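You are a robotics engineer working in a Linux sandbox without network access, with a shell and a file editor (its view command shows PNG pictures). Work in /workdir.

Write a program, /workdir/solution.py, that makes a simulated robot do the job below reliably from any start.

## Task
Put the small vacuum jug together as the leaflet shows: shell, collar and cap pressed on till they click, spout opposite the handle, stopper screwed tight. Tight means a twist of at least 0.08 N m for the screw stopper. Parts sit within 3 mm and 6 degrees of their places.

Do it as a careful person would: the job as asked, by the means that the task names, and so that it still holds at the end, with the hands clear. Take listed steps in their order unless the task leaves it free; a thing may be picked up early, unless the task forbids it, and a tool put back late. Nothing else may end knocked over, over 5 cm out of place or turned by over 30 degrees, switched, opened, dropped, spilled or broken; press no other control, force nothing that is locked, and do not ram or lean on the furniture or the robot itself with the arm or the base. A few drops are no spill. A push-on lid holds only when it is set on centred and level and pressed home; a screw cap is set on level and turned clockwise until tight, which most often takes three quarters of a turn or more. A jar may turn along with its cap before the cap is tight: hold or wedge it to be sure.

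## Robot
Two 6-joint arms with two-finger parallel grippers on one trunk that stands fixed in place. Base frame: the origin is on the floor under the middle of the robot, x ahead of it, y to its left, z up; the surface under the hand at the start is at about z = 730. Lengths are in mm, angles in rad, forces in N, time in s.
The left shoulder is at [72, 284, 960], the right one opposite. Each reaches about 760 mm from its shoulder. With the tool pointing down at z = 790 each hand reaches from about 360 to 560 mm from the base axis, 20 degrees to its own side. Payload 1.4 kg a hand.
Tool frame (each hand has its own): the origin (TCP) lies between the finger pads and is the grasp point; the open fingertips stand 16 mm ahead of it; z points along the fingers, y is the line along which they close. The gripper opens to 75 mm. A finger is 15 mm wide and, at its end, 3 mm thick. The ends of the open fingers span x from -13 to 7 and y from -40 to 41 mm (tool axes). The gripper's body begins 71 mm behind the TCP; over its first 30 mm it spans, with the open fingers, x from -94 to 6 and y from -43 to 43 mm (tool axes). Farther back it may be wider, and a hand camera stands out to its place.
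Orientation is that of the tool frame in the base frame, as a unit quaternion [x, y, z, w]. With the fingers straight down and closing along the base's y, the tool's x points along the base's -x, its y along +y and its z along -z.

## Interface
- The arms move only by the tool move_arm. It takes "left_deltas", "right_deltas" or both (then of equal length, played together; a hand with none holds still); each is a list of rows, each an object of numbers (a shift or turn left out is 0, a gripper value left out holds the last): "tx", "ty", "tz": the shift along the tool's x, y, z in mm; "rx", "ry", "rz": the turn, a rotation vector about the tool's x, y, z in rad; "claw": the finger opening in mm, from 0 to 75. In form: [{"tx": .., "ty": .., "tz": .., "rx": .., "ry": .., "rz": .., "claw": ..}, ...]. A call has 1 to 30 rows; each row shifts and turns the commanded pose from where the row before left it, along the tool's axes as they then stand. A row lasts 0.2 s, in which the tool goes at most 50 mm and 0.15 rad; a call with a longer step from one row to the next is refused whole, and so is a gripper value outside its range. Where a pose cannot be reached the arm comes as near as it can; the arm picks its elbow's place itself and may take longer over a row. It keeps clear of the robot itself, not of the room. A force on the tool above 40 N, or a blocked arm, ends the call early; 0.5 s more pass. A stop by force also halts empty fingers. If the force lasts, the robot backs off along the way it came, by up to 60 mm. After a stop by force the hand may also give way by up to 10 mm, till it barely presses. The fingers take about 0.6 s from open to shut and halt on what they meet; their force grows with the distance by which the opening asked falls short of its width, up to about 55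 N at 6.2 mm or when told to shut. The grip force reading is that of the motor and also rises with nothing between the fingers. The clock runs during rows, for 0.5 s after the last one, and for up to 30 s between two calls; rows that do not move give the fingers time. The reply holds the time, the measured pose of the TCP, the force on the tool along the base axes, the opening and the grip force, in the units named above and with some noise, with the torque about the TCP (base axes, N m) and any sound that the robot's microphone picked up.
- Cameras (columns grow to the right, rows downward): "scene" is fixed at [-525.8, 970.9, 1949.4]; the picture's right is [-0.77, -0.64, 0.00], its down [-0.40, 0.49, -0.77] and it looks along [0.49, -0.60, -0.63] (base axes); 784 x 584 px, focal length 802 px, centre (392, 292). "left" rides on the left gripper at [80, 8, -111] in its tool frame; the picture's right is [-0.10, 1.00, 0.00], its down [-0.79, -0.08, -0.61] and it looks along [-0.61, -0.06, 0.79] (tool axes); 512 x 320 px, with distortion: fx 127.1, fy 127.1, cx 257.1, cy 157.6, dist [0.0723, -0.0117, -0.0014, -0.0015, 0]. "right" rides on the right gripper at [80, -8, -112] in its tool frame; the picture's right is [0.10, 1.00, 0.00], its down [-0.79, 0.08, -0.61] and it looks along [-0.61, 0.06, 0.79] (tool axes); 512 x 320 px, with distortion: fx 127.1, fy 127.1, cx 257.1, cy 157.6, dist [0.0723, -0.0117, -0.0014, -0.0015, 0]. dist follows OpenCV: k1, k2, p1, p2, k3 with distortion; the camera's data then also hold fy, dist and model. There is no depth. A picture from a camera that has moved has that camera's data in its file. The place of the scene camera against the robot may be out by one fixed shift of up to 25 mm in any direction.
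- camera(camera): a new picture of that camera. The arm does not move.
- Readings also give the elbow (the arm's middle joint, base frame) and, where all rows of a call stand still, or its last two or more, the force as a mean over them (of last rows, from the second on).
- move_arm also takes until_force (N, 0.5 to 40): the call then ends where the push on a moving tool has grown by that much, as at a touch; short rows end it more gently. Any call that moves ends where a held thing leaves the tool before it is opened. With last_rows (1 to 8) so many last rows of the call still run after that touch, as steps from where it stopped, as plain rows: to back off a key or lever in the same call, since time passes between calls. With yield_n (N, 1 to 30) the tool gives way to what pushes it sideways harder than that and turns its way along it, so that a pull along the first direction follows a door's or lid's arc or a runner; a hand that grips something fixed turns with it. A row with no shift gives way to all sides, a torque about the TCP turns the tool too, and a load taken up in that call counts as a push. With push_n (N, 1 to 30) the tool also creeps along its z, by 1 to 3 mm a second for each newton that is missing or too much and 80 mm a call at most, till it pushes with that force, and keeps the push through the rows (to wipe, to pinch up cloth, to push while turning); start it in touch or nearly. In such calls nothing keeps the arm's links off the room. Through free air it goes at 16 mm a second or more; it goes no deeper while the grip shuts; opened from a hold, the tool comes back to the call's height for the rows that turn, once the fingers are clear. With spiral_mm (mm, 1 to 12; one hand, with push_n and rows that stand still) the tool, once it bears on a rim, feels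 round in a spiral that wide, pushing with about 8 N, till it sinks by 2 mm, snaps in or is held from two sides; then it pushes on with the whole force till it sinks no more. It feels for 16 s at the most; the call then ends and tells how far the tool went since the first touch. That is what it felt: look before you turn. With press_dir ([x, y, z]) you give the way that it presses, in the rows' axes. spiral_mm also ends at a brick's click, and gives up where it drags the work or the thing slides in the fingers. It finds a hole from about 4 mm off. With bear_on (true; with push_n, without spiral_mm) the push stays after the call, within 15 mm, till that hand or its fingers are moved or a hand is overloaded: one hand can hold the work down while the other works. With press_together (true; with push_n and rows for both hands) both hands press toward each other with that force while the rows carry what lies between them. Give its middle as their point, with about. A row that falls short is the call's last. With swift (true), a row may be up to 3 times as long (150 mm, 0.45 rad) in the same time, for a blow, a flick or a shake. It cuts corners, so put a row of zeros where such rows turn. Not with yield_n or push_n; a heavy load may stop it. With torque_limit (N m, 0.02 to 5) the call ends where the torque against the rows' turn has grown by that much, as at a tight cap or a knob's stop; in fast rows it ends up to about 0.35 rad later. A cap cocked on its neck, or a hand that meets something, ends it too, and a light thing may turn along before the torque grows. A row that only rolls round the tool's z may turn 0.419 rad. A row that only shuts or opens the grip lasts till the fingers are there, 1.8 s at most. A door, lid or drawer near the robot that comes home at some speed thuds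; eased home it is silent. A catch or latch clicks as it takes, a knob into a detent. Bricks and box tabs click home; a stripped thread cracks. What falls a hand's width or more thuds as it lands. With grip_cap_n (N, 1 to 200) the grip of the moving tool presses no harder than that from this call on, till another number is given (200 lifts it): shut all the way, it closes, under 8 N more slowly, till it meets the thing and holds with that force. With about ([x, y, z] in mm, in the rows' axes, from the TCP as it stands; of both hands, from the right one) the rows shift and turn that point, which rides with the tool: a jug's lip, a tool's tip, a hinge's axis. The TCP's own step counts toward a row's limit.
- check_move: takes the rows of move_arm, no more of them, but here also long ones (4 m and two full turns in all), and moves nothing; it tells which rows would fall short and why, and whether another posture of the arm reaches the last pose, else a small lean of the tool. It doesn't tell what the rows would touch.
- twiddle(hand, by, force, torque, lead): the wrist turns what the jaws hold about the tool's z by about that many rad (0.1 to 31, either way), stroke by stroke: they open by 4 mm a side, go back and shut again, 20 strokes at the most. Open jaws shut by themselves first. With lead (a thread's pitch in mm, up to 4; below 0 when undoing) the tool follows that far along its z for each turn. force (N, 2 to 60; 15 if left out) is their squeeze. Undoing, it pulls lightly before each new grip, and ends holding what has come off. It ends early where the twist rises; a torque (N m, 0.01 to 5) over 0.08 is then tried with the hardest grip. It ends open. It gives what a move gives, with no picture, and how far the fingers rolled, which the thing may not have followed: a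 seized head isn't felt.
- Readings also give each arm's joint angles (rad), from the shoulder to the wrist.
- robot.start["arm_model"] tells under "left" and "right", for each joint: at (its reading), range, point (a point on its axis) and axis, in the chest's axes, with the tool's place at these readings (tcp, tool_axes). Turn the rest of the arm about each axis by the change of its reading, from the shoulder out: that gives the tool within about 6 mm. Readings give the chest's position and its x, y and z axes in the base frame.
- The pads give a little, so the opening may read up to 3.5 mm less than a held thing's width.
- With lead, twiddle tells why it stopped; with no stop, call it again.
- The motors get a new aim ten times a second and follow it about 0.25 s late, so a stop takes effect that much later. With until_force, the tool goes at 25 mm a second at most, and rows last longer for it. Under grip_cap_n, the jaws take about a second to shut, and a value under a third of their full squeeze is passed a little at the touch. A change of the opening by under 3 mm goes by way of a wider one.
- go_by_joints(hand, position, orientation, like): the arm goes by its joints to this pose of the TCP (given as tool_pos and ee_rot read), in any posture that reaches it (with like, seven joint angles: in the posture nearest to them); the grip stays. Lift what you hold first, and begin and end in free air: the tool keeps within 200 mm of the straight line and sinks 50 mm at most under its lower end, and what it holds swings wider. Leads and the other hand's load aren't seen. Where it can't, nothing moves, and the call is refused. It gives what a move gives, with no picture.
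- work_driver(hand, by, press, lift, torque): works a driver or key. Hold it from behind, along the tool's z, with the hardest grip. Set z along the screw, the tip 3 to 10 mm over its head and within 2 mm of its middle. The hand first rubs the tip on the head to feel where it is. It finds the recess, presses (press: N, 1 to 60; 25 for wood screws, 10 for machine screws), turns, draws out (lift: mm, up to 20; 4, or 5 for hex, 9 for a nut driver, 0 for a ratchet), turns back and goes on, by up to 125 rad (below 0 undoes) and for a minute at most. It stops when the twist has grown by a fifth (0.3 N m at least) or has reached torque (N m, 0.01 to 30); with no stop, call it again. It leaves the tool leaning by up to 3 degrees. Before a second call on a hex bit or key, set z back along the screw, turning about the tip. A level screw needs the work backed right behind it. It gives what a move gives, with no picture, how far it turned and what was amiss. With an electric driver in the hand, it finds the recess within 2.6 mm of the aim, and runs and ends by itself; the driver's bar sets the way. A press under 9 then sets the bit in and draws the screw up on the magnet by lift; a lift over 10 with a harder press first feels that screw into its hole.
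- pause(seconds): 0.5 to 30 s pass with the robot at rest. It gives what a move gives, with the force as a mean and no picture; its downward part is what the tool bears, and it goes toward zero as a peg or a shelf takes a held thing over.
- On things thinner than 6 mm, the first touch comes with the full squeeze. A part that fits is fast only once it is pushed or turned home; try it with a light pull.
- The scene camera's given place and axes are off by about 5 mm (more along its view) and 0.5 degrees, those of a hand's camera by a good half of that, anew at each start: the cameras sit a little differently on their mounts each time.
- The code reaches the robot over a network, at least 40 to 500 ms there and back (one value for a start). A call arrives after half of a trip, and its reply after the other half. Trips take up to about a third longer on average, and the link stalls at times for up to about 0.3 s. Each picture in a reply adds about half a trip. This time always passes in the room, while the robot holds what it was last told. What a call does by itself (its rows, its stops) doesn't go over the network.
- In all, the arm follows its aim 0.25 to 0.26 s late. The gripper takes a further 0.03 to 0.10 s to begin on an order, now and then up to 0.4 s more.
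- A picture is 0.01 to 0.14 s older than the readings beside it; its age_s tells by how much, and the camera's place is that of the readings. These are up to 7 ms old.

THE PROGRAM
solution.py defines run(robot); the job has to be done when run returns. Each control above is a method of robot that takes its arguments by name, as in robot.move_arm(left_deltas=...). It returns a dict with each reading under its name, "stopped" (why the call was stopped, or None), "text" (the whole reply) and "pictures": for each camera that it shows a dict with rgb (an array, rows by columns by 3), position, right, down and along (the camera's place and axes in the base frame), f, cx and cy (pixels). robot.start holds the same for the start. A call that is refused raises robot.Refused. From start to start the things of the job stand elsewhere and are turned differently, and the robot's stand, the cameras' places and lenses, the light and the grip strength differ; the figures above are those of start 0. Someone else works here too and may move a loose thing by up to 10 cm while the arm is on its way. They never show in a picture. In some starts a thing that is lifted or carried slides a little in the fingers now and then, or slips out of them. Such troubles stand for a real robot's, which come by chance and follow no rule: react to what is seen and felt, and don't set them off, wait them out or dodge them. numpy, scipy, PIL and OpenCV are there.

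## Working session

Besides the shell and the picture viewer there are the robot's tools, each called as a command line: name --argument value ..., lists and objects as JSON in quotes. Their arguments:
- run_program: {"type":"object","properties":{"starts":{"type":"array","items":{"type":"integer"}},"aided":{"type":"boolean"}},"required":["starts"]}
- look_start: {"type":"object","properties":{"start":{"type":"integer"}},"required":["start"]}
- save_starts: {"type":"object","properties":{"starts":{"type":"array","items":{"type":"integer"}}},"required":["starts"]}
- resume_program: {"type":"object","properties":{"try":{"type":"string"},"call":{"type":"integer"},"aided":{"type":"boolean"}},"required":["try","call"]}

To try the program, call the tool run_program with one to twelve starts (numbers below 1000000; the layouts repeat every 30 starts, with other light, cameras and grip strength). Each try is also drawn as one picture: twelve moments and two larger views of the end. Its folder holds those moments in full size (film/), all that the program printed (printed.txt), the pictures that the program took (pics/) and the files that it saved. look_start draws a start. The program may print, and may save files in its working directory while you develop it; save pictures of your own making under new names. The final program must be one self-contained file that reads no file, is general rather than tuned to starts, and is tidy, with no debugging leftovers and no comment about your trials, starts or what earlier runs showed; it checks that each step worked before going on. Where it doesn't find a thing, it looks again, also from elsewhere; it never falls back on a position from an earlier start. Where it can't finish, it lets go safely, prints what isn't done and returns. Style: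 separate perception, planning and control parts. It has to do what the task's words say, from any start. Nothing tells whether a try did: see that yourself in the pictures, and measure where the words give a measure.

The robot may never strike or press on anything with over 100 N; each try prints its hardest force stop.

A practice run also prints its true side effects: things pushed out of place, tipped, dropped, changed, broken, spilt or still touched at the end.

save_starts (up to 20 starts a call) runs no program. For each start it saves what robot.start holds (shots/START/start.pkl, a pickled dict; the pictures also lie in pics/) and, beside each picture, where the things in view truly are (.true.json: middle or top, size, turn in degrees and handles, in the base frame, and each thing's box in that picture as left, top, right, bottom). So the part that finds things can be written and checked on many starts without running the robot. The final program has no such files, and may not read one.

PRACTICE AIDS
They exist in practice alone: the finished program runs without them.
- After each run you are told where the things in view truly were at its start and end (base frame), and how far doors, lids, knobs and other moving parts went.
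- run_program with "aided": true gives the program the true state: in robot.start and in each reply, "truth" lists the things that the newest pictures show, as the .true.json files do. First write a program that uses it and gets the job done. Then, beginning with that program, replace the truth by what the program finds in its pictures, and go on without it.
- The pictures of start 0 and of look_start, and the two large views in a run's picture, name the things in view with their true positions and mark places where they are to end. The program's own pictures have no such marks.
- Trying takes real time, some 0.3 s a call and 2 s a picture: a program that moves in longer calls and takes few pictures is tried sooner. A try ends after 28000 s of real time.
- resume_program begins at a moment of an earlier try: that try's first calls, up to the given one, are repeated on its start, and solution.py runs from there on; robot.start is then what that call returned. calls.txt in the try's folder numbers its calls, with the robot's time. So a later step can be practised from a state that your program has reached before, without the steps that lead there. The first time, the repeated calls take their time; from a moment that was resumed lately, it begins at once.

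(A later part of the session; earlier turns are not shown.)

```bash
cd /workdir; for s in 146 149 138; do echo == $s; grep -E "#stroke|DONE|MOVE" runs/044_start$s/out.txt | cut -c1-330 | sed -n '/MOVE collar/,$p' | head -24; done
```

```text
== 146
[181] MOVE collar left pitch 27 az -21 [524.3 39.3 729.9] -> [356.8 236.5 875.8]
[222] DONE collar
[223] MOVE infuser right pitch 53 az 29 [665.8 -13.2 730.0] -> [356.8 236.4 850.9]
[272] DONE infuser
[273] MOVE stopper left pitch 34 az -57 [410.2 -188.1 729.9] -> [356.7 236.4 908.9]
[308] DONE stopper
[337] #stroke turned 159 5 6 6 6 5 6 8 7 4 3 4 6 8 4 False  shel(380,244 z742-890 y-151 t0) coll(353,230 z876-917 y-153 t0) stop(361,234 z913-940 y-76 t0)
[359] #stroke turned 320 5 8 6 2 5 5 4 6 11 12 7 6 8 8 False  shel(380,244 z742-890 y-151 t0) coll(352,230 z876-917 y-153 t0) stop(360,233 z912-939 y123 t0)
[381] #stroke turned 480 3 8 7 8 8 6 6 11 7 7 8 4 10 8 False  shel(380,244 z742-890 y-151 t0) coll(352,230 z876-917 y-156 t0) stop(360,234 z910-937 y-37 t0)
[431] #stroke turned 576 6 4 7 9 5 6 7 12 11 14 12 16 16 16 19 20 16 15 18 15 16 13 10 11 13 17 11 8 18 14 20 20 21 12 11 14 17 20 14 17 20 25 True  shel(380,244 z742-890 y-153 t0) coll(351,236 z876-917 y170 t0) stop(360,235 z909-936 y-130 t0)
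[445] MOVE cap left pitch 10 az -44 [407.7 -38.4 730.3] -> [355.6 236.8 926.3]
[482] DONE cap
== 149
[192] MOVE collar right pitch 10 az -58 [515.8 -137.1 729.6] -> [509.7 -165.9 730.0]
[209] MOVE collar right pitch 0 az 59 [475.4 -196.5 729.9] -> [509.7 -265.9 730.0]
[230] MOVE collar right pitch 27 az -75 [513.6 -266.5 730.0] -> [434.4 34.8 876.1]
[278] DONE collar
[279] MOVE infuser right pitch 27 az 14 [408.0 -219.4 730.3] -> [433.5 34.5 851.1]
[313] DONE infuser
[314] MOVE stopper right pitch 34 az 74 [435.6 -64.7 729.8] -> [434.0 34.6 909.5]
[343] DONE stopper
[366] DONE stopper
[388] DONE stopper
[423] DONE stopper
[447] DONE stopper
[469] DONE stopper
[497] #stroke turned 159 10 12 10 7 11 10 10 10 13 9 12 16 11 10 False  shel(435,58 z742-890 y-106 t0) coll(427,28 z877-918 y-109 t0) stop(430,37 z915-942 y-109 t0)
[524] #stroke turned 320 10 8 11 10 8 9 10 11 14 11 14 9 13 16 False  shel(435,57 z742-890 y-106 t0) coll(426,28 z877-918 y-111 t0) stop(430,36 z913-940 y92 t0)
[548] #stroke turned 480 5 9 7 9 10 9 2 13 13 13 15 14 14 6 False  shel(435,57 z742-890 y-106 t0) coll(426,27 z876-917 y-114 t0) stop(430,35 z910-937 y-67 t0)
[619] #stroke turned 640 9 9 8 7 10 13 14 3 13 9 14 14 13 15 17 16 15 17 16 10 15 13 20 18 19 14 15 18 18 20 19 18 11 21 19 18 17 18 20 12 12 17 17 17 10 23 17 14 13 19 22 19 16 17 21 19 17 15 18 20 15 20 False  shel(436,56 z742-890 y-108 t0) coll(422,39 z876-917 y146 t0) stop(430,34 z909-936 y133 t0)
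[748] #stroke turned 800 17 8 16 17 15 22 15 7 10 17 17 19 22 6 15 16 14 16 8 10 15 15 15 16 16 26 24 16 20 21 20 23 22 19 15 18 20 19 16 19 21 20 19 22 20 20 19 19 25 19 20 23 20 16 18 21 19 20 22 22 18 19 22 20 21 20 20 23 19 20 19 20 20 24 24 22 23 23 22 21 19 24 20 24 20 16 21 23 20 24 26 19 27 21 22 17 18 22 20 19 23 22 18 
[863] #stroke turned 960 16 10 18 21 17 19 8 16 18 18 15 19 14 11 11 16 15 14 11 5 13 14 12 8 12 11 15 9 19 21 28 20 13 17 15 17 16 19 20 20 18 18 20 16 19 20 15 19 22 21 25 23 16 20 20 23 20 15 23 22 18 19 19 22 21 21 23 21 18 18 23 24 26 20 22 24 22 22 20 24 19 22 17 19 20 18 15 20 22 24 21 23 15 20 21 18 18 19 18 19 12 18 Fal
[902] #stroke turned 1023 15 12 12 18 13 14 10 13 8 14 9 17 16 16 19 21 20 20 21 18 22 15 13 20 27 27 26 24 32 True  shel(444,49 z742-890 y-126 t0) coll(425,37 z876-917 y137 t0) stop(431,31 z909-936 y114 t0)
== 138
[242] MOVE collar left pitch 27 az -68 [331.4 -7.6 729.9] -> [519.7 187.2 875.8]
[280] DONE collar
[281] MOVE infuser right pitch 10 az 0 [505.4 -265.9 730.1] -> [354.9 -9.6 730.0]
[308] MOVE infuser right pitch 27 az 0 [505.0 -266.2 730.0] -> [354.9 -9.6 730.0]
[328] MOVE infuser left pitch 27 az -44 [356.8 -5.3 730.0] -> [520.1 187.4 851.0]
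[365] DONE infuser
[366] MOVE stopper right pitch 27 az 0 [610.9 -334.4 729.4] -> [354.9 -9.6 730.0]
[386] MOVE stopper left pitch 27 az -45 [352.1 -11.9 730.0] -> [520.8 188.1 908.9]
[419] DONE stopper
[445] #stroke turned 140 10 7 8 9 10 8 10 13 13 14 13 12 False  shel(537,175 z742-890 y136 t0) coll(514,196 z876-917 y144 t0) stop(521,191 z914-941 y-20 t0)
[466] #stroke turned 279 14 7 12 9 8 9 10 15 13 14 14 14 False  shel(537,176 z742-890 y135 t0) coll(514,197 z876-917 y143 t0) stop(521,191 z912-939 y-161 t0)
[488] #stroke turned 420 10 9 10 7 9 7 7 13 13 10 13 15 False  shel(537,176 z742-890 y135 t0) coll(514,197 z876-917 y143 t0) stop(521,191 z911-938 y61 t0)
[537] #stroke turned 549 10 12 12 9 9 10 13 13 12 10 12 13 14 18 19 15 20 16 18 26 18 24 22 22 22 23 22 26 21 24 24 27 22 19 22 37 True  shel(538,175 z742-890 y132 t0) coll(516,196 z876-917 y141 t0) stop(523,191 z909-936 y-63 t0)
[541] MOVE cap left pitch 34 az -46 [464.0 -138.1 730.3] -> [522.5 188.2 925.9]
[579] DONE cap
```

```bash
cd /workdir; sed -n '/^\[338\]/,/^\[361\]/p' runs/044_start146/out.txt | cut -c1-200; echo; sed -n '/^\[343\]/,/^\[357\]/p' runs/044_start149/out.txt | cut -c1-220
```

```text
[338] insist/step/screw l  off[0.1 -0.1 5.8] lean[0.0 0.3] F [4.3 -1.0 1.3] gap 74.8  
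[339] insist/step/screw l  off[0.1 -0.1 5.8] lean[0.0 0.3] F [5.1 -1.5 0.9] gap 74.8  
[340]   look left stop 0.72/1.0 coll 0.83/0.4 shel 0.46/0.4  off[0.1 -0.5 4.4] lean[-0.2 0.8] | true [361.0 234.0] z913-940 t0 err [-4.4 2.8 0.0]
[341]   look right stop 0.76/0.8 foot 0.99/0.1 coll 0.76/0.5 shel 0.75/0.4  off[0.0 -0.2 4.3] lean[-0.0 0.1] | true [361.0 234.0] z913-940 t0 err [-4.3 2.9 -0.1]
[342] stroke/settle/sway l  off[0.0 -0.2 4.3] lean[-0.0 0.1] F [0.2 -0.2 0.0] gap 74.8  
[343] screw/stroke/fingers l  off[0.0 -0.2 4.3] lean[-0.0 0.1] F [1.0 -0.2 0.3] gap 52.6  
[344] step/screw/stroke l  off[0.0 -0.2 4.3] lean[-0.0 0.1] F [-3.3 0.9 3.3] gap 52.6  
[345] step/screw/stroke l  off[0.0 -0.2 4.3] lean[-0.0 0.1] F [-4.4 0.7 2.4] gap 52.6  
[346] step/screw/stroke l  off[0.0 -0.2 4.3] lean[-0.0 0.1] F [-5.1 0.7 3.0] gap 52.6  
[347] step/screw/stroke l  off[0.0 -0.2 4.3] lean[-0.0 0.1] F [-2.9 1.0 3.9] gap 52.6  
[348] step/screw/stroke l  off[0.0 -0.2 4.3] lean[-0.0 0.1] F [-6.2 1.2 1.8] gap 52.6  
[349] step/screw/stroke l  off[0.0 -0.2 4.3] lean[-0.0 0.1] F [-4.2 1.8 2.8] gap 52.6  
[350] step/screw/stroke l  off[0.0 -0.2 4.3] lean[-0.0 0.1] F [-4.3 1.9 3.5] gap 52.6  
[351] step/screw/stroke l  off[0.0 -0.2 4.3] lean[-0.0 0.1] F [4.2 -0.4 9.5] gap 52.6  
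[352] step/screw/stroke l  off[0.0 -0.2 4.3] lean[-0.0 0.1] F [5.3 -0.7 5.8] gap 52.6  
[353] step/screw/stroke l  off[0.0 -0.2 4.3] lean[-0.0 0.1] F [5.5 -2.0 5.4] gap 52.6  
[354] step/screw/stroke l  off[0.0 -0.2 4.3] lean[-0.0 0.1] F [5.5 -1.6 5.9] gap 52.6  HEARD ['pop']
[355] step/screw/stroke l  off[0.0 -0.2 4.3] lean[-0.0 0.1] F [4.4 -1.6 5.8] gap 52.6  
[356] step/screw/stroke l  off[0.0 -0.2 4.3] lean[-0.0 0.1] F [3.7 -0.9 6.8] gap 52.6  
[357] step/screw/stroke l  off[0.0 -0.2 4.3] lean[-0.0 0.1] F [5.2 -1.7 5.4] gap 52.6  
[358] screw/stroke/relax l  off[0.0 -0.2 4.3] lean[-0.0 0.1] F [2.0 0.0 1.5] gap 52.6  
[359] screw/stroke/fingers l  off[0.0 -0.2 4.3] lean[-0.0 0.1] F [2.2 -0.8 -0.2] gap 74.5  
[359] #stroke turned 320 5 8 6 2 5 5 4 6 11 12 7 6 8 8 False  shel(380,244 z742-890 y-151 t0) coll(352,230 z876-917 y-153 t0) stop(360,233 z912-939 y123 t0)
[360] insist/step/screw l  off[0.0 -0.2 4.3] lean[-0.0 0.1] F [4.5 -2.0 1.2] gap 74.5  
[361] insist/step/screw l  off[0.0 -0.2 4.3] lean[-0.0 0.1] F [5.1 -0.9 1.3] gap 74.5  

[343]   look left foot 0.84/0.2 stop 0.59/0.9 shel 0.81/0.6 coll 0.74/0.6  off[-0.1 -0.1 6.1] lean[-0.2 -0.2] | true [431.0 34.0] z915-942 t0 err [2.8 0.5 -0.0]
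[343] DONE stopper
[344] step/screw/fingers l  off[-0.1 -0.1 6.1] lean[-0.2 -0.2] F [-0.2 1.0 1.9] gap 74.6  
[345] go/park/travel r  off[-0.1 -0.1 6.1] lean[-0.2 -0.2] F [1.8 -0.9 1.8] gap 74.8  
[346] screw/go/travel l  off[-0.1 -0.1 6.1] lean[-0.2 -0.2] F [-7.2 7.1 -5.2] gap 74.6  
[347] watch/<genexpr>/travel r  off[-0.1 -0.1 6.1] lean[-0.2 -0.2] F [1.2 -0.4 1.4] gap 74.8  
[348] insist/step/screw l  off[-0.1 -0.1 6.1] lean[-0.2 -0.2] F [5.9 -6.2 6.9] gap 74.4  
[349]   look left stop 0.56/0.9 shel 0.74/0.4 coll 0.66/0.5  off[-0.4 0.4 5.6] lean[-0.4 0.0] | true [431.0 34.0] z915-942 t0 err [2.4 1.1 -0.5]
[350]   look right foot 0.00/0.2 stop 0.73/0.8 shel 0.87/0.6 coll 0.87/0.7  off[-0.3 0.3 6.1] lean[0.1 0.4] | true [431.0 34.0] z915-942 t0 err [2.6 1.2 0.0]
[351] stroke/settle/sway l  off[-0.3 0.3 6.1] lean[0.1 0.4] F [1.6 -1.9 4.8] gap 74.4  
[352] stroke/settle/sway l  off[-0.3 0.3 6.1] lean[0.1 0.4] F [-0.1 -0.1 9.4] gap 74.4  HEARD ['pop']
[353] stroke/settle/sway l  off[-0.3 0.3 6.1] lean[0.1 0.4] F [-2.7 2.3 8.7] gap 74.4  HEARD ['pop']
[354] stroke/settle/sway l  off[-0.3 0.3 6.1] lean[0.1 0.4] F [-0.2 -1.4 13.9] gap 74.6  
[355] stroke/settle/sway l  off[-0.3 0.3 6.1] lean[0.1 0.4] F [2.1 -4.3 16.4] gap 74.4  
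[356] screw/stroke/fingers l  off[-0.3 0.3 6.1] lean[0.1 0.4] F [0.9 -0.9 14.3] gap 0.0  HEARD ['snap']
[356] trouble the fingers do not hold the stopper  stop(431,35 z915-942 y49 t0)
[356] STATE t356 t=1217 cpu=99 rss=342
[357] recover/free_hands/relax l  off[-0.3 0.3 6.1] lean[0.1 0.4] F [2.8 -4.0 12.6] gap 0.0  
```

```bash
cd /workdir; sed -n '/^\[242\]/,/^\[281\]/p' runs/044_start138/out.txt | grep -E "look|HEARD|aim|press" | cut -c1-260; grep -E "look.*shel" runs/044_start138/out.txt | grep "yaw" | sed -n '1,14p' | cut -c1-260
```

```text
[242]   look scene seal 0.97/0.6 foot 0.99/0.2 shel 0.75/0.6 coll 0.92/1.0  | true [332.0 6.0] z730-771 t0 err [-1.6 -5.2 0.4] yaw 97 err -0.3
[247]   look left coll 0.68/1.0  | true [332.0 6.0] z730-771 t0 err [-1.2 -4.8 0.4] yaw 97 err -0.3
[250]   look left coll 0.64/1.0  | true [332.0 6.0] z730-771 t0 err [-1.3 -4.9 0.4] yaw 97 err -0.3
[254]   look left coll 0.62/1.0  pinch[0.6 0.2 30.9] | true [332.0 6.0] z758-799 t0 err [-1.2 -5.7 -0.8] yaw 97 err -0.2
[258]   look right seal 0.85/0.4 foot 0.96/0.2 shel 0.58/0.6 coll 0.51/0.8  off[1.3 2.7 35.5] lean[-1.7 -0.5] pinch[1.3 0.3 35.7] | true [515.0 198.0] z910-954 t2 err [-0.4 -1.9 -0.3] yaw 140 err -8.6
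[259]   look left seal 0.91/0.2 shel 0.81/0.6 coll 0.65/1.0  off[1.2 2.0 35.6] lean[-1.8 -0.1] pinch[1.3 0.6 35.1] | true [515.0 198.0] z910-954 t2 err [-0.4 -2.4 -0.3] yaw 140 err -8.8
[261]   look right seal 0.92/0.2 foot 0.94/0.2 shel 0.58/0.7 coll 0.57/0.8  off[0.2 -1.8 34.0] lean[-1.3 0.3] pinch[1.3 0.5 35.1] | true [514.0 195.0] z908-951 t2 err [-0.9 -3.5 0.1] yaw 144 err -7.9
[262]   look left seal 0.93/0.2 shel 0.81/0.6 coll 0.68/1.0  off[0.2 -1.7 33.7] lean[-1.3 0.5] pinch[1.3 0.6 35.1] | true [514.0 195.0] z908-951 t2 err [-0.8 -3.3 -0.1] yaw 144 err -7.9
[273] sink/glide/sway l  off[-0.1 0.5 0.3] lean[0.0 -0.1] F [1.0 -0.4 1.2] gap 57.4  HEARD ['snap']
[274]   look right foot 0.96/0.2 shel 0.55/0.6 coll 0.63/0.6  off[-0.2 0.6 -0.0] lean[0.2 -0.4] pinch[1.3 0.6 35.3] | true [514.0 197.0] z876-917 t0 err [-0.7 -3.2 -0.6] yaw 144 err -8.5
[275]   look left foot 0.96/0.2 shel 0.78/0.5 coll 0.68/0.9  off[-0.0 0.5 -0.1] lean[-0.0 -0.2] pinch[1.3 0.6 35.1] | true [514.0 197.0] z876-917 t0 err [-0.5 -3.3 -0.8] yaw 144 err -8.5
[279]   look left shel 0.84/0.4 coll 0.75/1.0  off[-0.2 0.4 -0.1] lean[-0.4 0.1] | true [514.0 196.0] z876-917 t0 err [-0.9 -2.0 -0.8] yaw 144 err -8.5
[280]   look right foot 0.95/0.2 shel 0.54/0.6 coll 0.66/0.9  off[-0.2 0.5 -0.1] lean[0.1 -0.3] | true [514.0 196.0] z876-917 t0 err [-0.6 -2.1 -0.8] yaw 144 err -9.0
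[281]   look scene foot 0.99/0.2 shel 0.84/0.4 coll 0.77/1.0  | true [506.0 -260.0] z730-810 t0 err [-0.6 -5.9 0.1]
[94]   look scene infu 0.00/0.3 foot 0.80/0.7 shel 0.82/1.0 line 0.86/0.9  | true [463.0 400.0] z730-878 t0 err [-4.4 -3.2 0.0] yaw 108 err -0.5
[97]   look left foot 0.82/0.7 shel 0.68/0.9 line 0.89/1.0  | true [463.0 400.0] z730-878 t0 err [-4.2 -2.7 0.0] yaw 108 err -0.4
[100]   look left foot 0.83/0.7 shel 0.72/0.9 line 0.90/0.9  | true [463.0 400.0] z730-878 t0 err [-4.1 -2.7 0.0] yaw 108 err -0.3
[106]   look left foot 0.83/0.7 shel 0.80/0.9 line 0.90/1.0  pinch[0.3 -0.4 149.5] | true [462.0 400.0] z755-904 t0 err [-3.0 -2.4 -0.3] yaw 108 err 0.5
[112]   look right foot 0.84/0.7 shel 0.72/0.8 line 0.63/0.8  off[-6.3 -2.4 165.5] lean[2.8 0.5] pinch[-0.8 -2.5 149.5] | true [534.0 172.0] z902-1059 t3 err [-2.8 -2.1 -0.5] yaw 137 err -1.1
[113]   look left shel 0.78/0.9  off[-6.9 -2.8 165.6] lean[2.9 0.3] pinch[-0.6 -2.1 149.9] | true [534.0 172.0] z902-1059 t3 err [-3.0 -2.4 -0.5] yaw 137 err -0.2
[122]   look right foot 0.63/0.5 shel 0.72/0.9  off[2.0 -3.0 30.7] lean[-0.9 0.3] pinch[-0.3 -1.5 150.3] | true [537.0 172.0] z771-922 t1 err [-2.6 -3.3 -0.2] yaw 136 err -1.4
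[123]   look left shel 0.83/0.9  off[1.7 -3.3 30.5] lean[-0.6 0.3] pinch[-0.5 -1.6 149.9] | true [537.0 172.0] z771-922 t1 err [-2.4 -3.3 -0.4] yaw 136 err -0.7
[129]   look right foot 0.60/0.5 shel 0.70/0.9  off[4.8 -2.9 33.4] lean[-1.4 -0.0] pinch[-0.5 -1.4 149.7] | true [539.0 173.0] z773-926 t1 err [-2.2 -4.4 0.5] yaw 136 err -1.6
[130]   look left shel 0.84/0.9  off[4.4 -3.7 32.9] lean[-1.1 0.2] pinch[-0.5 -1.5 149.8] | true [539.0 173.0] z773-926 t1 err [-2.2 -4.7 -0.0] yaw 136 err -0.8
[138]   look right foot 0.67/0.5 shel 0.69/0.9  off[2.1 -1.6 29.8] lean[-0.8 0.0] pinch[-0.4 -1.1 149.6] | true [537.0 174.0] z771-921 t1 err [-2.1 -3.7 -0.1] yaw 136 err -1.2
[139]   look left shel 0.86/0.9  off[1.7 -2.3 29.6] lean[-0.6 0.2] pinch[-0.5 -1.3 149.7] | true [537.0 174.0] z771-921 t1 err [-2.1 -4.0 -0.4] yaw 136 err -0.5
[146]   look right foot 0.66/0.5 shel 0.73/0.9  off[4.2 -1.6 31.5] lean[-1.1 -0.1] pinch[-0.4 -1.0 149.4] | true [539.0 174.0] z772-922 t1 err [-2.5 -3.9 0.6] yaw 136 err -1.7
[147]   look left shel 0.86/0.9  off[3.9 -1.8 30.9] lean[-0.8 0.1] pinch[-0.5 -1.2 149.6] | true [539.0 174.0] z772-922 t1 err [-2.5 -3.8 -0.1] yaw 136 err -0.9
```

```bash
cd /workdir; cat t13.py; rm -f v/a.png; python t13.py 044_start149 349 350 367 368 2>&1 | tail -3; ls runs/044_start149 | grep -E "o_3[4-7]"; sed -n '/^\[357\]/,/^\[380\]/p' runs/044_start149/out.txt | cut -c1-200
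```

```text
"""crops of overlays + raw around the held part: python t13.py RUN call[,u,v,half]..."""
import sys,glob,cv2,numpy as np
from devlib import sheet
run=sys.argv[1]; ims=[]
for spec in sys.argv[2:]:
    a=list(map(int,spec.split(','))); f=glob.glob(f'runs/{run}/o_{a[0]:03d}_*.jpg')[0]; im=cv2.imread(f)[...,::-1]
    if len(a)>1:
        u,v,h=[3*x for x in a[1:]]; im=cv2.resize(im[max(v-h,0):v+h,max(u-h,0):u+h],(480,480),interpolation=cv2.INTER_CUBIC)
    else: im=cv2.resize(im,(768,480),interpolation=cv2.INTER_AREA)
    ims.append(np.ascontiguousarray(im))
sheet(ims,min(3 if ims[0].shape[1]==480 else 2,len(ims)),'v/a.png')
    a=list(map(int,spec.split(','))); f=glob.glob(f'runs/{run}/o_{a[0]:03d}_*.jpg')[0]; im=cv2.imread(f)[...,::-1]
                                        ~~~~~~~~~~~~~~~~~~~~~~~~~~~~~~~~~~~~~~~~~~~^^^
IndexError: list index out of range
o_342_right.jpg
o_343_left.jpg
o_349_left.jpg
o_350_right.jpg
o_362_scene.jpg
o_363_left.jpg
o_364_right.jpg
o_365_right.jpg
o_366_scene.jpg
o_371_left.jpg
o_372_right.jpg
[357] recover/free_hands/relax l  off[-0.3 0.3 6.1] lean[0.1 0.4] F [2.8 -4.0 12.6] gap 0.0  
[358] insist/recover/free_hands l  off[-0.3 0.3 6.1] lean[0.1 0.4] F [-7.1 7.3 -3.3] gap 0.0  
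[359] recover/free_hands/fingers l  off[-0.3 0.3 6.1] lean[0.1 0.4] F [-4.3 3.3 -1.4] gap 74.8  
[360] recover/free_hands/relax r  off[-0.3 0.3 6.1] lean[0.1 0.4] F [1.7 -0.8 -0.3] gap 74.8  
[361] recover/free_hands/fingers r  off[-0.3 0.3 6.1] lean[0.1 0.4] F [1.9 0.6 -1.0] gap 74.8  
[362]   look scene foot 1.00/0.2 stop 0.72/0.9 shel 0.83/0.6 coll 0.85/0.6  off[-0.4 0.3 6.0] lean[0.2 0.5] | true [431.0 35.0] z915-942 t0 err [2.3 0.3 -0.1]
[363]   look left stop 0.54/0.9 shel 0.80/0.4 coll 0.77/0.5  off[-0.4 0.2 6.0] lean[0.2 0.5] | true [431.0 35.0] z915-942 t0 err [2.4 0.3 -0.2]
[364]   look right foot 0.91/0.2 stop 0.72/0.8 shel 0.90/0.5 coll 0.83/0.7  off[-0.4 0.3 6.1] lean[0.4 0.3] | true [431.0 35.0] z915-942 t0 err [2.4 0.4 -0.0]
[365]   look right foot 0.91/0.2 stop 0.76/0.8 shel 0.89/0.6 coll 0.84/0.7  off[-0.4 0.3 6.1] lean[0.4 0.2] | true [431.0 35.0] z915-942 t0 err [2.4 0.4 0.1]
[365] #recovered foo:3 buf:3 lin:3 she:3 sea:3 col:2 inf:2 sto:2 cap:1
[366]   look scene foot 1.00/0.2 stop 0.73/0.9 shel 0.86/0.6 coll 0.87/0.6  off[-0.4 0.3 6.1] lean[0.5 0.3] | true [431.0 35.0] z915-942 t0 err [2.3 0.5 0.0]
[366] STATE pre_stopper t=1243 cpu=101 rss=342
[366] DONE stopper
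[367] step/screw/fingers l  off[-0.4 0.3 6.1] lean[0.5 0.3] F [-3.4 4.2 -2.0] gap 74.8  
[368] screw/go/travel l  off[-0.4 0.3 6.1] lean[0.5 0.3] F [0.7 0.0 -2.1] gap 74.8  
[369] watch/<genexpr>/travel r  off[-0.4 0.3 6.1] lean[0.5 0.3] F [1.1 0.3 2.8] gap 74.8  
[370] insist/step/screw l  off[-0.4 0.3 6.1] lean[0.5 0.3] F [6.0 -5.9 8.9] gap 74.6  
[371]   look left stop 0.00/0.9 shel 0.69/0.4 coll 0.30/0.5  off[0.0 -0.0 6.0] lean[0.0 -0.0] | true [426.0 40.0] z915-947 t5 err [7.6 -4.8 -2.1]
[372]   look right foot 0.94/0.2 stop 0.44/0.8 shel 0.92/0.5 coll 0.58/0.6  off[-1.3 0.4 3.3] lean[-1.2 1.7] | true [426.0 40.0] z915-947 t5 err [6.0 -4.0 -4.8]
[373] stroke/settle/sway l  off[-1.3 0.4 3.3] lean[-1.2 1.7] F [0.8 -1.2 9.0] gap 74.6  HEARD ['pop']
[374] stroke/settle/sway l  off[-1.3 0.4 3.3] lean[-1.2 1.7] F [-1.3 0.3 13.1] gap 74.8  
[375] stroke/settle/sway l  off[-1.3 0.4 3.3] lean[-1.2 1.7] F [0.1 -1.1 12.2] gap 74.6  
[376] stroke/settle/sway l  off[-1.3 0.4 3.3] lean[-1.2 1.7] F [-0.4 -1.0 13.3] gap 74.6  
[377] stroke/settle/sway l  off[-1.3 0.4 3.3] lean[-1.2 1.7] F [-2.8 3.3 14.3] gap 75.0  
[378] screw/stroke/fingers l  off[-1.3 0.4 3.3] lean[-1.2 1.7] F [0.4 1.5 12.7] gap 0.0  
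[378] trouble the fingers do not hold the stopper  stop(428,42 z914-948 y51 t6)
[378] STATE t378 t=1331 cpu=106 rss=342
[379] recover/free_hands/relax l  off[-1.3 0.4 3.3] lean[-1.2 1.7] F [3.3 -3.9 10.5] gap 0.0  
[380] insist/recover/free_hands l  off[-1.3 0.4 3.3] lean[-1.2 1.7] F [-5.7 5.5 -3.9] gap 0.0  HEARD ['snap']
```

```bash
cd /workdir; cat src/e_plan.py
```

```text
# ======================================================================================
# Planning
# ======================================================================================

class Trouble(Exception):
    """A step did not work; the job looks again and tries anew."""


PINCH = np.array([-1.0, 0.0, 9.0])


def tool_turn(azimuth, pitch):
    """Fingers down and leaning by `pitch` toward `azimuth`, closing level and across it."""
    return rot(UP * azimuth) @ rot([0, -pitch, 0]) @ np.diag([-1.0, 1.0, -1.0])


def pinching(point, azimuth, pitch):
    turn = tool_turn(azimuth, pitch)
    return Pose(point - turn @ PINCH, turn)


def reachable(world, hand, tool, slack=2.5 * DEG):
    """The joint readings for a pose, if it leaves the joints some room."""
    q = world.reading_for(hand, tool)
    return q if q is not None and world.kin[hand].slack(q) > slack else None


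def ball_gap(a, b):
    return (cdist(a[:, :3], b[:, :3]) - a[:, 3:] - b[:, 3]).min() if len(a) and len(b) else np.inf


def body_gap(base, balls):
    """The gap from balls to the robot's crossbeam and to the post that bears the shoulder at `base`."""
    x, y, z = (balls[:, :3] - base * [1, 0, 1]).T
    solids = [x - 90, np.abs(y) - 423, np.abs(z + 94) - 25], [np.hypot(x, y - base[1]) - 43, z - 77]
    return min((np.linalg.norm(np.maximum(beyond, 0), axis=0) - balls[:, 3]).min() for beyond in solids)


def bulk_balls(gap):
    """The few large balls by which the robot keeps its hand off its own body."""
    fingers = [(-2, side * (gap / 2 + y), z, 27) for side in (-1, 1) for y, z in ((0, 0), (15, -50))]
    return np.array([(86, 0, -123, 35), (-60, 0, -78, 83)] + fingers)


class Room:
    """What one arm, with its load, has to keep clear of."""

    def __init__(self, world, hand, gap=None, other=True):
        self.world, self.hand = world, hand
        self.gripper = gripper_balls(world.gaps[hand] if gap is None else gap)
        self.things = {name: world.pose(name) for name in world.parent if world.root(name) != hand}
        self.load = np.vstack([np.zeros((0, 4))] + [placed(world.relative(name, hand), SHAPES[name].balls())
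                                                    for name in world.parent if world.root(name) == hand])
        self.bulk = np.vstack([self.load, bulk_balls(world.gaps[hand] if gap is None else gap)])
        self.other = world.arm_balls(OTHER[hand]) if other else np.zeros((0, 4))
        self.floor = TABLE + max([SHAPES[name].height + 15 for name in SHAPES if name not in world.parent], default=0)
        self.field = ConvexHull(np.vstack([world.known, [(-200, 700), (-200, -700), (250, 600), (250, -600), (440, 300), (440, -300)]])).equations

    def clearance(self, q, touching=None):
        """The least gap round the arm. Fingers and load may meet the table and the parts in `touching`.

        Other things may stand beyond the field of the parts, so the hand leaves it only high up.
        """
        kin, (tool, points, _) = self.world.kin[self.hand], self.world.true_chain(self.hand, Joints(q))
        balls = np.vstack([placed(tool, np.vstack([self.load, self.gripper])), link_balls(points)])
        body = len(self.load) + FINGER_BALLS
        firm = balls if touching is None else balls[body:]
        least = min((firm[:, 2] - firm[:, 3])[:-LINK_BALLS].min() - self.floor, ball_gap(balls, self.other) - 10,
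                    body_gap(kin.base, placed(kin.forward(q), self.bulk)) - 2,
                    self.inside(balls[balls[:, 2] - balls[:, 3] < TABLE + 300]))
        for name, pose in self.things.items():
            some, shape = firm if name in (touching or ()) else balls, SHAPES[name]
            local = pose.local(some[:, :3])
            near = np.linalg.norm(local - UP * shape.height / 2, axis=1) - some[:, 3] < shape.bound + min(least, 60)
            if near.any():
                least = min(least, (shape.distance(local[near]) - some[near, 3]).min())
        return least

    def inside(self, balls):
        beyond = (balls[:, :2] @ self.field[:, :2].T + self.field[:, 2]).max(1)
        return np.min(75 + 0.45 * (balls[:, 2] - TABLE) - beyond - balls[:, 3], initial=np.inf)

    def raised(self, q, height):
        """The posture with the tool so much higher; it leans where the wrist's range ends."""
        kin = self.world.kin[self.hand]
        tool = kin.forward(q).shifted(UP * height)
        inward = unit((kin.base - tool.p) * [1, 1, 0])
        for shift in range(0, 200, 20):
            high = kin.inverse(tool.shifted(inward * shift))
            if high is not None and high[2] > kin.limits[2, 0] + 5 * DEG:
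                return np.clip(high, kin.limits[:, 0] + 3 * DEG, kin.limits[:, 1] - 3 * DEG)
        return q

    def path(self, goal, margin=22):
        """Postures to pass on a free way from here to the goal, as low as can be; None if none is found."""
        start = self.world.joints[self.hand].q
        ends = [(q, self.clearance(q) - 1.5) for q in (start, goal)]

        def free(a, b):
            count = 2 + int(sweep(a, b) / 18)
            return all(self.clearance(q) >= min(margin, *(gap + 0.15 * sweep(q, end) for end, gap in ends))
                       for q in np.linspace(a, b, count)[np.argsort(np.arange(count) * 0.618 % 1)])

        rise = self.world.tool(self.hand, Joints(goal)).p[2] - self.world.tool(self.hand).p[2]
        tries = [[]] + [[self.raised(start, h + max(rise, 0)), self.raised(goal, h + max(-rise, 0))]
                        for h in (0, 25, 50, 90, 130, 180, 240, 300)]
        for _ in range(120):
            a, b = (self.raised(q, DICE.uniform(0, 250)) for q in (start, goal))
            via = self.raised((a + b) / 2 + DICE.normal(0, [0.4, 0.4, 0.4, 0.2, 0.2, 0.2]), 0)
            tries.append([a, via, b])
        for vias in tries:
            way = [start] + vias + [goal]
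            if all(self.clearance(q) > min(ends[0][1], ends[1][1], margin) for q in vias) and all(map(free, way, way[1:])):
                return way[1:]
        return None


def sweep(a, b):
    """About how far the hand goes between two postures."""
    return np.linalg.norm((a - b) * [480, 480, 350, 250, 200, 130])


def parked(world, hand):
    """A posture that is high, drawn back and turned to the arm's own side."""
    kin = world.kin[hand]
    return np.array([0.7 * np.sign(kin.base[1]) * kin.signs[0], -0.25, 1.6, 1.2, np.pi / 2, 0.0])


def survey_postures(world, hand):
    """High postures from which the hand's camera sweeps its half of the table, outside first."""
    base = world.kin[hand].base
    side, found = np.sign(base[1]), []
    for reach, swing, spin, pitch in (300, 20, 0, 25), (370, -15, -35, 10), (330, -50, 30, 30):
        point = np.append(base[:2] + reach * rot(UP * side * swing * DEG)[:2, 0], TABLE + 235)
        found.append(reachable(world, hand, pinching(point, side * (swing + spin) * DEG, pitch * DEG)))
    return [q for q in found if q is not None]


def viewpoints(world, hand, points, across=None, keep_off=np.zeros((0, 4)), distance=150, elevation=20 * DEG):
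    """A few free postures from which the hand's camera sees the points from near by, the best first.

    The view is best at right angles to `across`; the arm stays away from the balls `keep_off`.
    """
    room, mount, kin = Room(world, hand), world.mount[hand], world.kin[hand]
    room.other = np.vstack([room.other, keep_off])
    middle, count = points.mean(0), 1500
    azimuth = heading(kin.base - middle) + DICE.uniform(-2.0, 2.0, count)
    height = np.clip(elevation + DICE.normal(0, 14 * DEG, count), 2 * DEG, 70 * DEG)
    far = distance * np.exp(np.abs(DICE.normal(0, 0.5, count)))
    ways = np.stack([np.cos(azimuth) * np.cos(height), np.sin(azimuth) * np.cos(height), np.sin(height)], 1)
    costs = 2 * np.log(far / distance) + ((height - elevation) / (25 * DEG)) ** 2
    if across is not None:
        costs += 1.5 * (unit(ways[:, :2]) @ unit(across[:2])) ** 2
    best = [(np.inf, None)] * 4
    for k in np.argsort(costs):
        if costs[k] > best[-1][0]:
            break
        for _ in range(4):
            sight = unit(mount.R @ [DICE.uniform(-0.9, 0.9), DICE.uniform(-0.65, -0.25), 1])
            normal = np.cross(sight, -ways[k])
            turn = rot(ways[k] * DICE.uniform(-np.pi, np.pi)) @ rot(unit(normal) * np.arccos(-sight @ ways[k]))
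            eye = middle + ways[k] * far[k]
            tool = Pose(eye - turn @ mount.p, turn)
            rough = kin.inverse(tool)
            if rough is None or kin.slack(rough) < 0 or (q := reachable(world, hand, tool, 5 * DEG)) is None:
                continue
            cost = costs[k] + sweep(q, world.joints[hand].q) / 1500
            if cost < best[-1][0] and room.clearance(q) > 25:
                view = (tool @ mount).local(points)
                blocked = behind_balls(np.vstack([placed(tool, room.gripper[:-5]), room.other]), points, eye)
                cost += 3 * np.mean(blocked | ~world.lens[hand].shows(view, 12)) + 2 * np.mean(screened(room, middle, eye))
                best = sorted(best + [(cost, q)], key=lambda b: b[0])[:-1]
    return [q for _, q in best if q is not None]


def screened(room, point, eye):
    """Whether parts that stand apart from a point hide its surroundings from the eye."""
    points = point + 25 * np.vstack([np.eye(3), -np.eye(3)])
    mask = np.zeros(len(points), bool)
    for name, pose in room.things.items():
        if np.linalg.norm((pose.p - point)[:2]) > 30:
            mask |= SHAPES[name].hides(pose.local(points), pose.local(eye))
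    return mask


PITCHES = np.array([-20, -10, 0, 10, 20, 27, 34, 40, 45, 49, 53, 59, 65]) * DEG
TURNS = np.arange(24) * 15 * DEG
RELAY_COST, MOVE_JUG_COST = 4.0, 8.0


class Move(NamedTuple):
    """One way to take a part from where it stands to a goal."""

    hand: str
    azimuth: float
    pitch: float
    goal: Pose


def grasp(name, pose, azimuth, pitch):
    """The tool's pose for holding an upright part; the fingers' lowest corners are at its `tip` height.

    Far parts are taken by the very ends of the fingers: the steepest pitches stand for ever shorter grips.
    """
    shift = rot(UP * azimuth) @ [-np.interp(pitch / DEG, [45, 53, 65], [0, 5, 17]), PARTS[name].aside, 0]
    pitch = min(pitch, 53 * DEG)
    height = PARTS[name].tip + max(8 * np.sin(pitch), -12 * np.sin(pitch)) + 7 * np.cos(pitch)
    return pinching(pose.apply(UP * height) + shift, azimuth, pitch)


def opening(name):
    return min(OPEN, PARTS[name].width + (16 if PARTS[name].aside else 26))


def posture_cost(world, hand, q, pitch, exact):
    """Stretched or folded arms and steep grips are less exact, which counts most on the jug."""
    if q is None:
        return np.inf
    stretch, cramp = max(0, 85 - q[2] / DEG) / 20, max(0, 12 - world.kin[hand].slack(q) / DEG) / 6
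    if exact:
        near = max(0, 310 - np.linalg.norm((world.kin[hand].forward(q).p - world.kin[hand].base)[:2])) / 50
        return (pitch / (30 * DEG)) ** 2 + stretch ** 2 + 0.15 * stretch ** 4 + cramp ** 2 + near ** 2
    return 0.3 * ((pitch / (30 * DEG)) ** 2 + stretch ** 2 + cramp ** 2)


def rough_costs(world, point, exact):
    """Costs by hand and pitch of pinching at a point with the arm pointing straight at it."""
    return np.array([[posture_cost(world, hand, reachable(world, hand, pinching(
        point, heading(point - world.kin[hand].base), min(pitch, 53 * DEG))), pitch, exact) for pitch in PITCHES] for hand in HANDS])


def grip_costs(world, name, pose, exact=False, lift=25):
    """Costs by hand, pitch and azimuth (from the pose's yaw) of holding a part there and lifting it."""
    costs = np.full((len(HANDS), len(PITCHES), len(TURNS)), np.inf)
    touching = [name] + (world.jug() if exact else [])
    for h, hand in enumerate(HANDS):
        room = Room(world, hand, opening(name), other=False)
        room.load, room.bulk = room.load[:0], room.bulk[len(room.load):]
        if name in room.things:
            room.things[name] = pose
        for k, azimuth in enumerate(pose.yaw + TURNS):
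            aside = abs(wrap(azimuth - heading(pose.p - world.kin[hand].base)))
            for p, pitch in enumerate(PITCHES if aside < 105 * DEG else ()):
                tool = grasp(name, pose, azimuth, pitch)
                q = reachable(world, hand, tool)
                if q is not None and reachable(world, hand, tool.shifted(UP * lift)) is not None:
                    gap = room.clearance(q, touching)
                    if gap > 3:
                        costs[h, p, k] = (posture_cost(world, hand, q, pitch, exact)
                                          + (aside / (60 * DEG)) ** 2 + (max(0, 22 - gap) / 9) ** 2
                                          + sum(3 * np.exp(-(sweep(q, failed) / 100) ** 2) for failed in world.failed[hand]))
    return costs


def joined(name, pick, place):
    """Costs of whole moves, by the part's turn against the place's yaw, hand, pitch and azimuth."""
    if name == "collar":
        pick = pick + np.where(np.abs(np.sin(TURNS)) < 0.6, 2 * np.sin(TURNS) ** 2, np.inf)
    return np.array([pick + np.roll(place, -turn, 2) for turn in range(len(TURNS))])


def by_turn(costs):
    return costs.reshape(len(TURNS), -1).min(1)


def cheapest(costs, here, place):
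    turn, h, p, k = np.unravel_index(costs.argmin(), costs.shape)
    return Move(HANDS[h], here.yaw + TURNS[k], PITCHES[p], place @ Pose(R=rot(UP * TURNS[turn])))


def seat_of(world, name):
    """Where a part belongs, upright and turned like the part that bears it or, the collar, against it."""
    below = world.pose(PARTS[name].on)
    return Pose(below.apply(UP * PARTS[name].seat), rot(UP * (below.yaw + np.pi * (name == "collar"))))


def headroom(world, name):
    """How far above its seat a part is clear of the jug."""
    return max(world.pose(n).p[2] + SHAPES[n].height for n in world.jug()) - seat_of(world, name).p[2]


def standing_gap(world, name, pose):
    """The gap from a part at a pose to the loose parts round it."""
    balls = placed(pose, SHAPES[name].balls())
    others = [n for n in world.parent if n != name and world.root(n) is None and (n not in world.jug() or pose.p[2] < TABLE + 5)]
    return min([(SHAPES[n].distance(world.pose(n).local(balls[:, :3])) - balls[:, 3]).min() for n in others], default=np.inf)


def free_spots(world, name):
    """Places between the parts, so surely on the table, with room for this part; and how crowded each is."""
    hull = ConvexHull(world.known, qhull_options="QJ").equations
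    low, high = world.known.min(0), world.known.max(0)
    spots = np.mgrid[low[0]:high[0]:25, low[1]:high[1]:25].reshape(2, -1).T
    spots = spots[(spots @ hull[:, :2].T + hull[:, 2]).max(1) < 5]
    gaps = np.full(len(spots), np.inf)
    for other in world.parent:
        if other != name and world.root(other) is None:
            balls = placed(world.pose(other), SHAPES[other].balls())
            gaps = np.minimum(gaps, (cdist(spots, balls[:, :2]) - balls[:, 3]).min(1) - SHAPES[name].radius)
    return [(spot, (max(0, 60 - gap) / 20) ** 2) for spot, gap in zip(spots, gaps) if gap > 18]


def plan_site(world):
    """The move of the foot to a better place for the jug, or None if it stands well enough."""
    picks = [rough_costs(world, world.pose(n).p + UP * (PARTS[n].tip + 10), False) for n in world.parent if n != "foot"]

    def cost(xy):
        place = rough_costs(world, np.append(xy, TABLE + 205), True)
        farthest = max(np.linalg.norm(xy - world.kin[hand].base[:2]) for hand in HANDS)
        return (sum(min((pick + place).min(), min(pick.min(), 20) + place.min() + RELAY_COST) for pick in picks)
                + (max(0, farthest - 620) / 30) ** 2)

    here = world.pose("foot")
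    stay, pick = cost(here.p[:2]), grip_costs(world, "foot", here)
    spots = sorted(((cost(spot) + 2 * crowding, spot) for spot, crowding in free_spots(world, "foot")), key=lambda s: s[0])
    for total, spot in spots[:25]:
        if total + MOVE_JUG_COST > stay:
            break
        costs = joined("foot", pick, grip_costs(world, "foot", standing(spot)))
        if np.isfinite(costs.min()):
            return cheapest(costs, here, standing(spot))
    return None


def turn_costs(world, name, seat):
    """What each yaw of a part on its seat costs: the shell's handle settles where the spout must point."""
    if name == "collar":
        return np.where(TURNS == 0, 0, np.inf)
    if name != "shell":
        return np.zeros(len(TURNS))
    pick = grip_costs(world, "collar", world.pose("collar"))
    place = grip_costs(world, "collar", seat.shifted(UP * PARTS["collar"].seat), True)
    collar = np.minimum(by_turn(joined("collar", pick, place)), min(pick.min(), 20) + place.min() + RELAY_COST)
    gaps = np.array([standing_gap(world, name, seat @ Pose(R=rot(UP * turn))) for turn in TURNS])
    return np.roll(collar, len(TURNS) // 2) + (np.maximum(0, 40 - gaps) / 10) ** 2


def plan_move(world, name):
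    """The next move of a part: to its seat, or to a place on the table from which that is easier.

    Gives the move and whether it ends on the seat.
    """
    here, seat = world.pose(name), seat_of(world, name)
    pick, place = grip_costs(world, name, here), grip_costs(world, name, seat, True, headroom(world, name) + 14)
    turned = turn_costs(world, name, seat)
    direct = joined(name, pick, place) + turned[:, None, None, None]
    best = direct.min(), cheapest(direct, here, seat), True
    if best[0] > pick.min() + place.min() + turned.min() + RELAY_COST:
        spots = []
        for spot, crowding in free_spots(world, name):
            put = rough_costs(world, np.append(spot, TABLE + PARTS[name].tip + 10), False)
            spots.append(((pick.min(2) + put).min() + (put + place.min(2)).min() + crowding, spot))
        for _, spot in sorted(spots, key=lambda s: s[0])[:6]:
            put = grip_costs(world, name, standing(spot))
            onward = [(by_turn(joined(name, np.roll(put, -turn, 2), place)) + turned).min()
                      + (np.inf if standing_gap(world, name, standing(spot, TURNS[turn])) < 15 else 0)
                      for turn in range(len(TURNS))]
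            costs = joined(name, pick, put) + np.array(onward)[:, None, None, None] + RELAY_COST / 2
            best = min(best, (costs.min(), cheapest(costs, here, standing(spot)), False), key=lambda b: b[0])
    if not np.isfinite(best[0]):
        raise Trouble("no arm can bring the %s to its place" % name)
    return best[1:]


def plan_regrip(world, name, pose):
    """How to grip a part at a pose on the jug."""
    pick = grip_costs(world, name, Pose(pose.p, rot(UP * pose.yaw)), True)
    costs = joined(name, pick, np.zeros_like(pick))
    if not np.isfinite(costs.min()):
        raise Trouble("no arm can grip the %s on the jug" % name)
    return cheapest(costs, pose, pose)


def plan_set_aside(world, name, hand):
    """A free place near by where the hand can stand the part that it holds."""
    here, hold, base = world.pose(name), world.relative(hand, name), world.kin[hand].base[:2]
    room = Room(world, hand, opening(name), other=False)
    spots = sorted(free_spots(world, name), key=lambda s: s[1] + np.linalg.norm(s[0] - here.p[:2]) / 150)
    for least, (spot, _), turn in itertools.product((15, 4), spots, np.array([0, 25, -25, 50, -50, 80, -80]) * DEG):
        goal = standing(spot, here.yaw + heading(spot - base) - heading(here.p[:2] - base) + turn)
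        q = reachable(world, hand, goal @ hold, 5 * DEG)
        if (q is not None and reachable(world, hand, (goal @ hold).shifted(UP * 20)) is not None
                and min(room.clearance(q, [name]), standing_gap(world, name, goal)) > least):
            return goal
    raise Trouble("there is no place to put the %s down" % name)


def stopper_grasp(world, azimuth, pitch, height=0.0):
    return grasp("stopper", seat_of(world, "stopper").shifted(UP * height), azimuth, pitch)


def plan_strokes(world):
    """The hand, the pitch and the widest clockwise run of azimuths with which the stopper can be turned."""
    seat, best = seat_of(world, "stopper"), (np.inf, None)
    for hand in HANDS:
        room = Room(world, hand, opening("stopper"), other=False)
        azimuths = heading(seat.p - world.kin[hand].base) + np.arange(80, -81, -10) * DEG
        for pitch in PITCHES:
            tools = [stopper_grasp(world, azimuth, pitch) for azimuth in azimuths]
            ways = [reachable(world, hand, tool, 4 * DEG) for tool in tools]
            free = [q is not None and reachable(world, hand, tool.shifted(UP * 12)) is not None
                    and room.clearance(q, world.jug()) > 8 for q, tool in zip(ways, tools)]
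            for good, run in itertools.groupby(range(len(free)), free.__getitem__):
                run = list(run)
                if good and len(run) > 4:
                    cost = np.mean([posture_cost(world, hand, ways[k], pitch, True) for k in run]) + 40 / len(run)
                    best = min(best, (cost, (hand, pitch, azimuths[run])), key=lambda b: b[0])
    if best[1] is None:
        raise Trouble("no arm can turn the stopper")
    return best[1]
```

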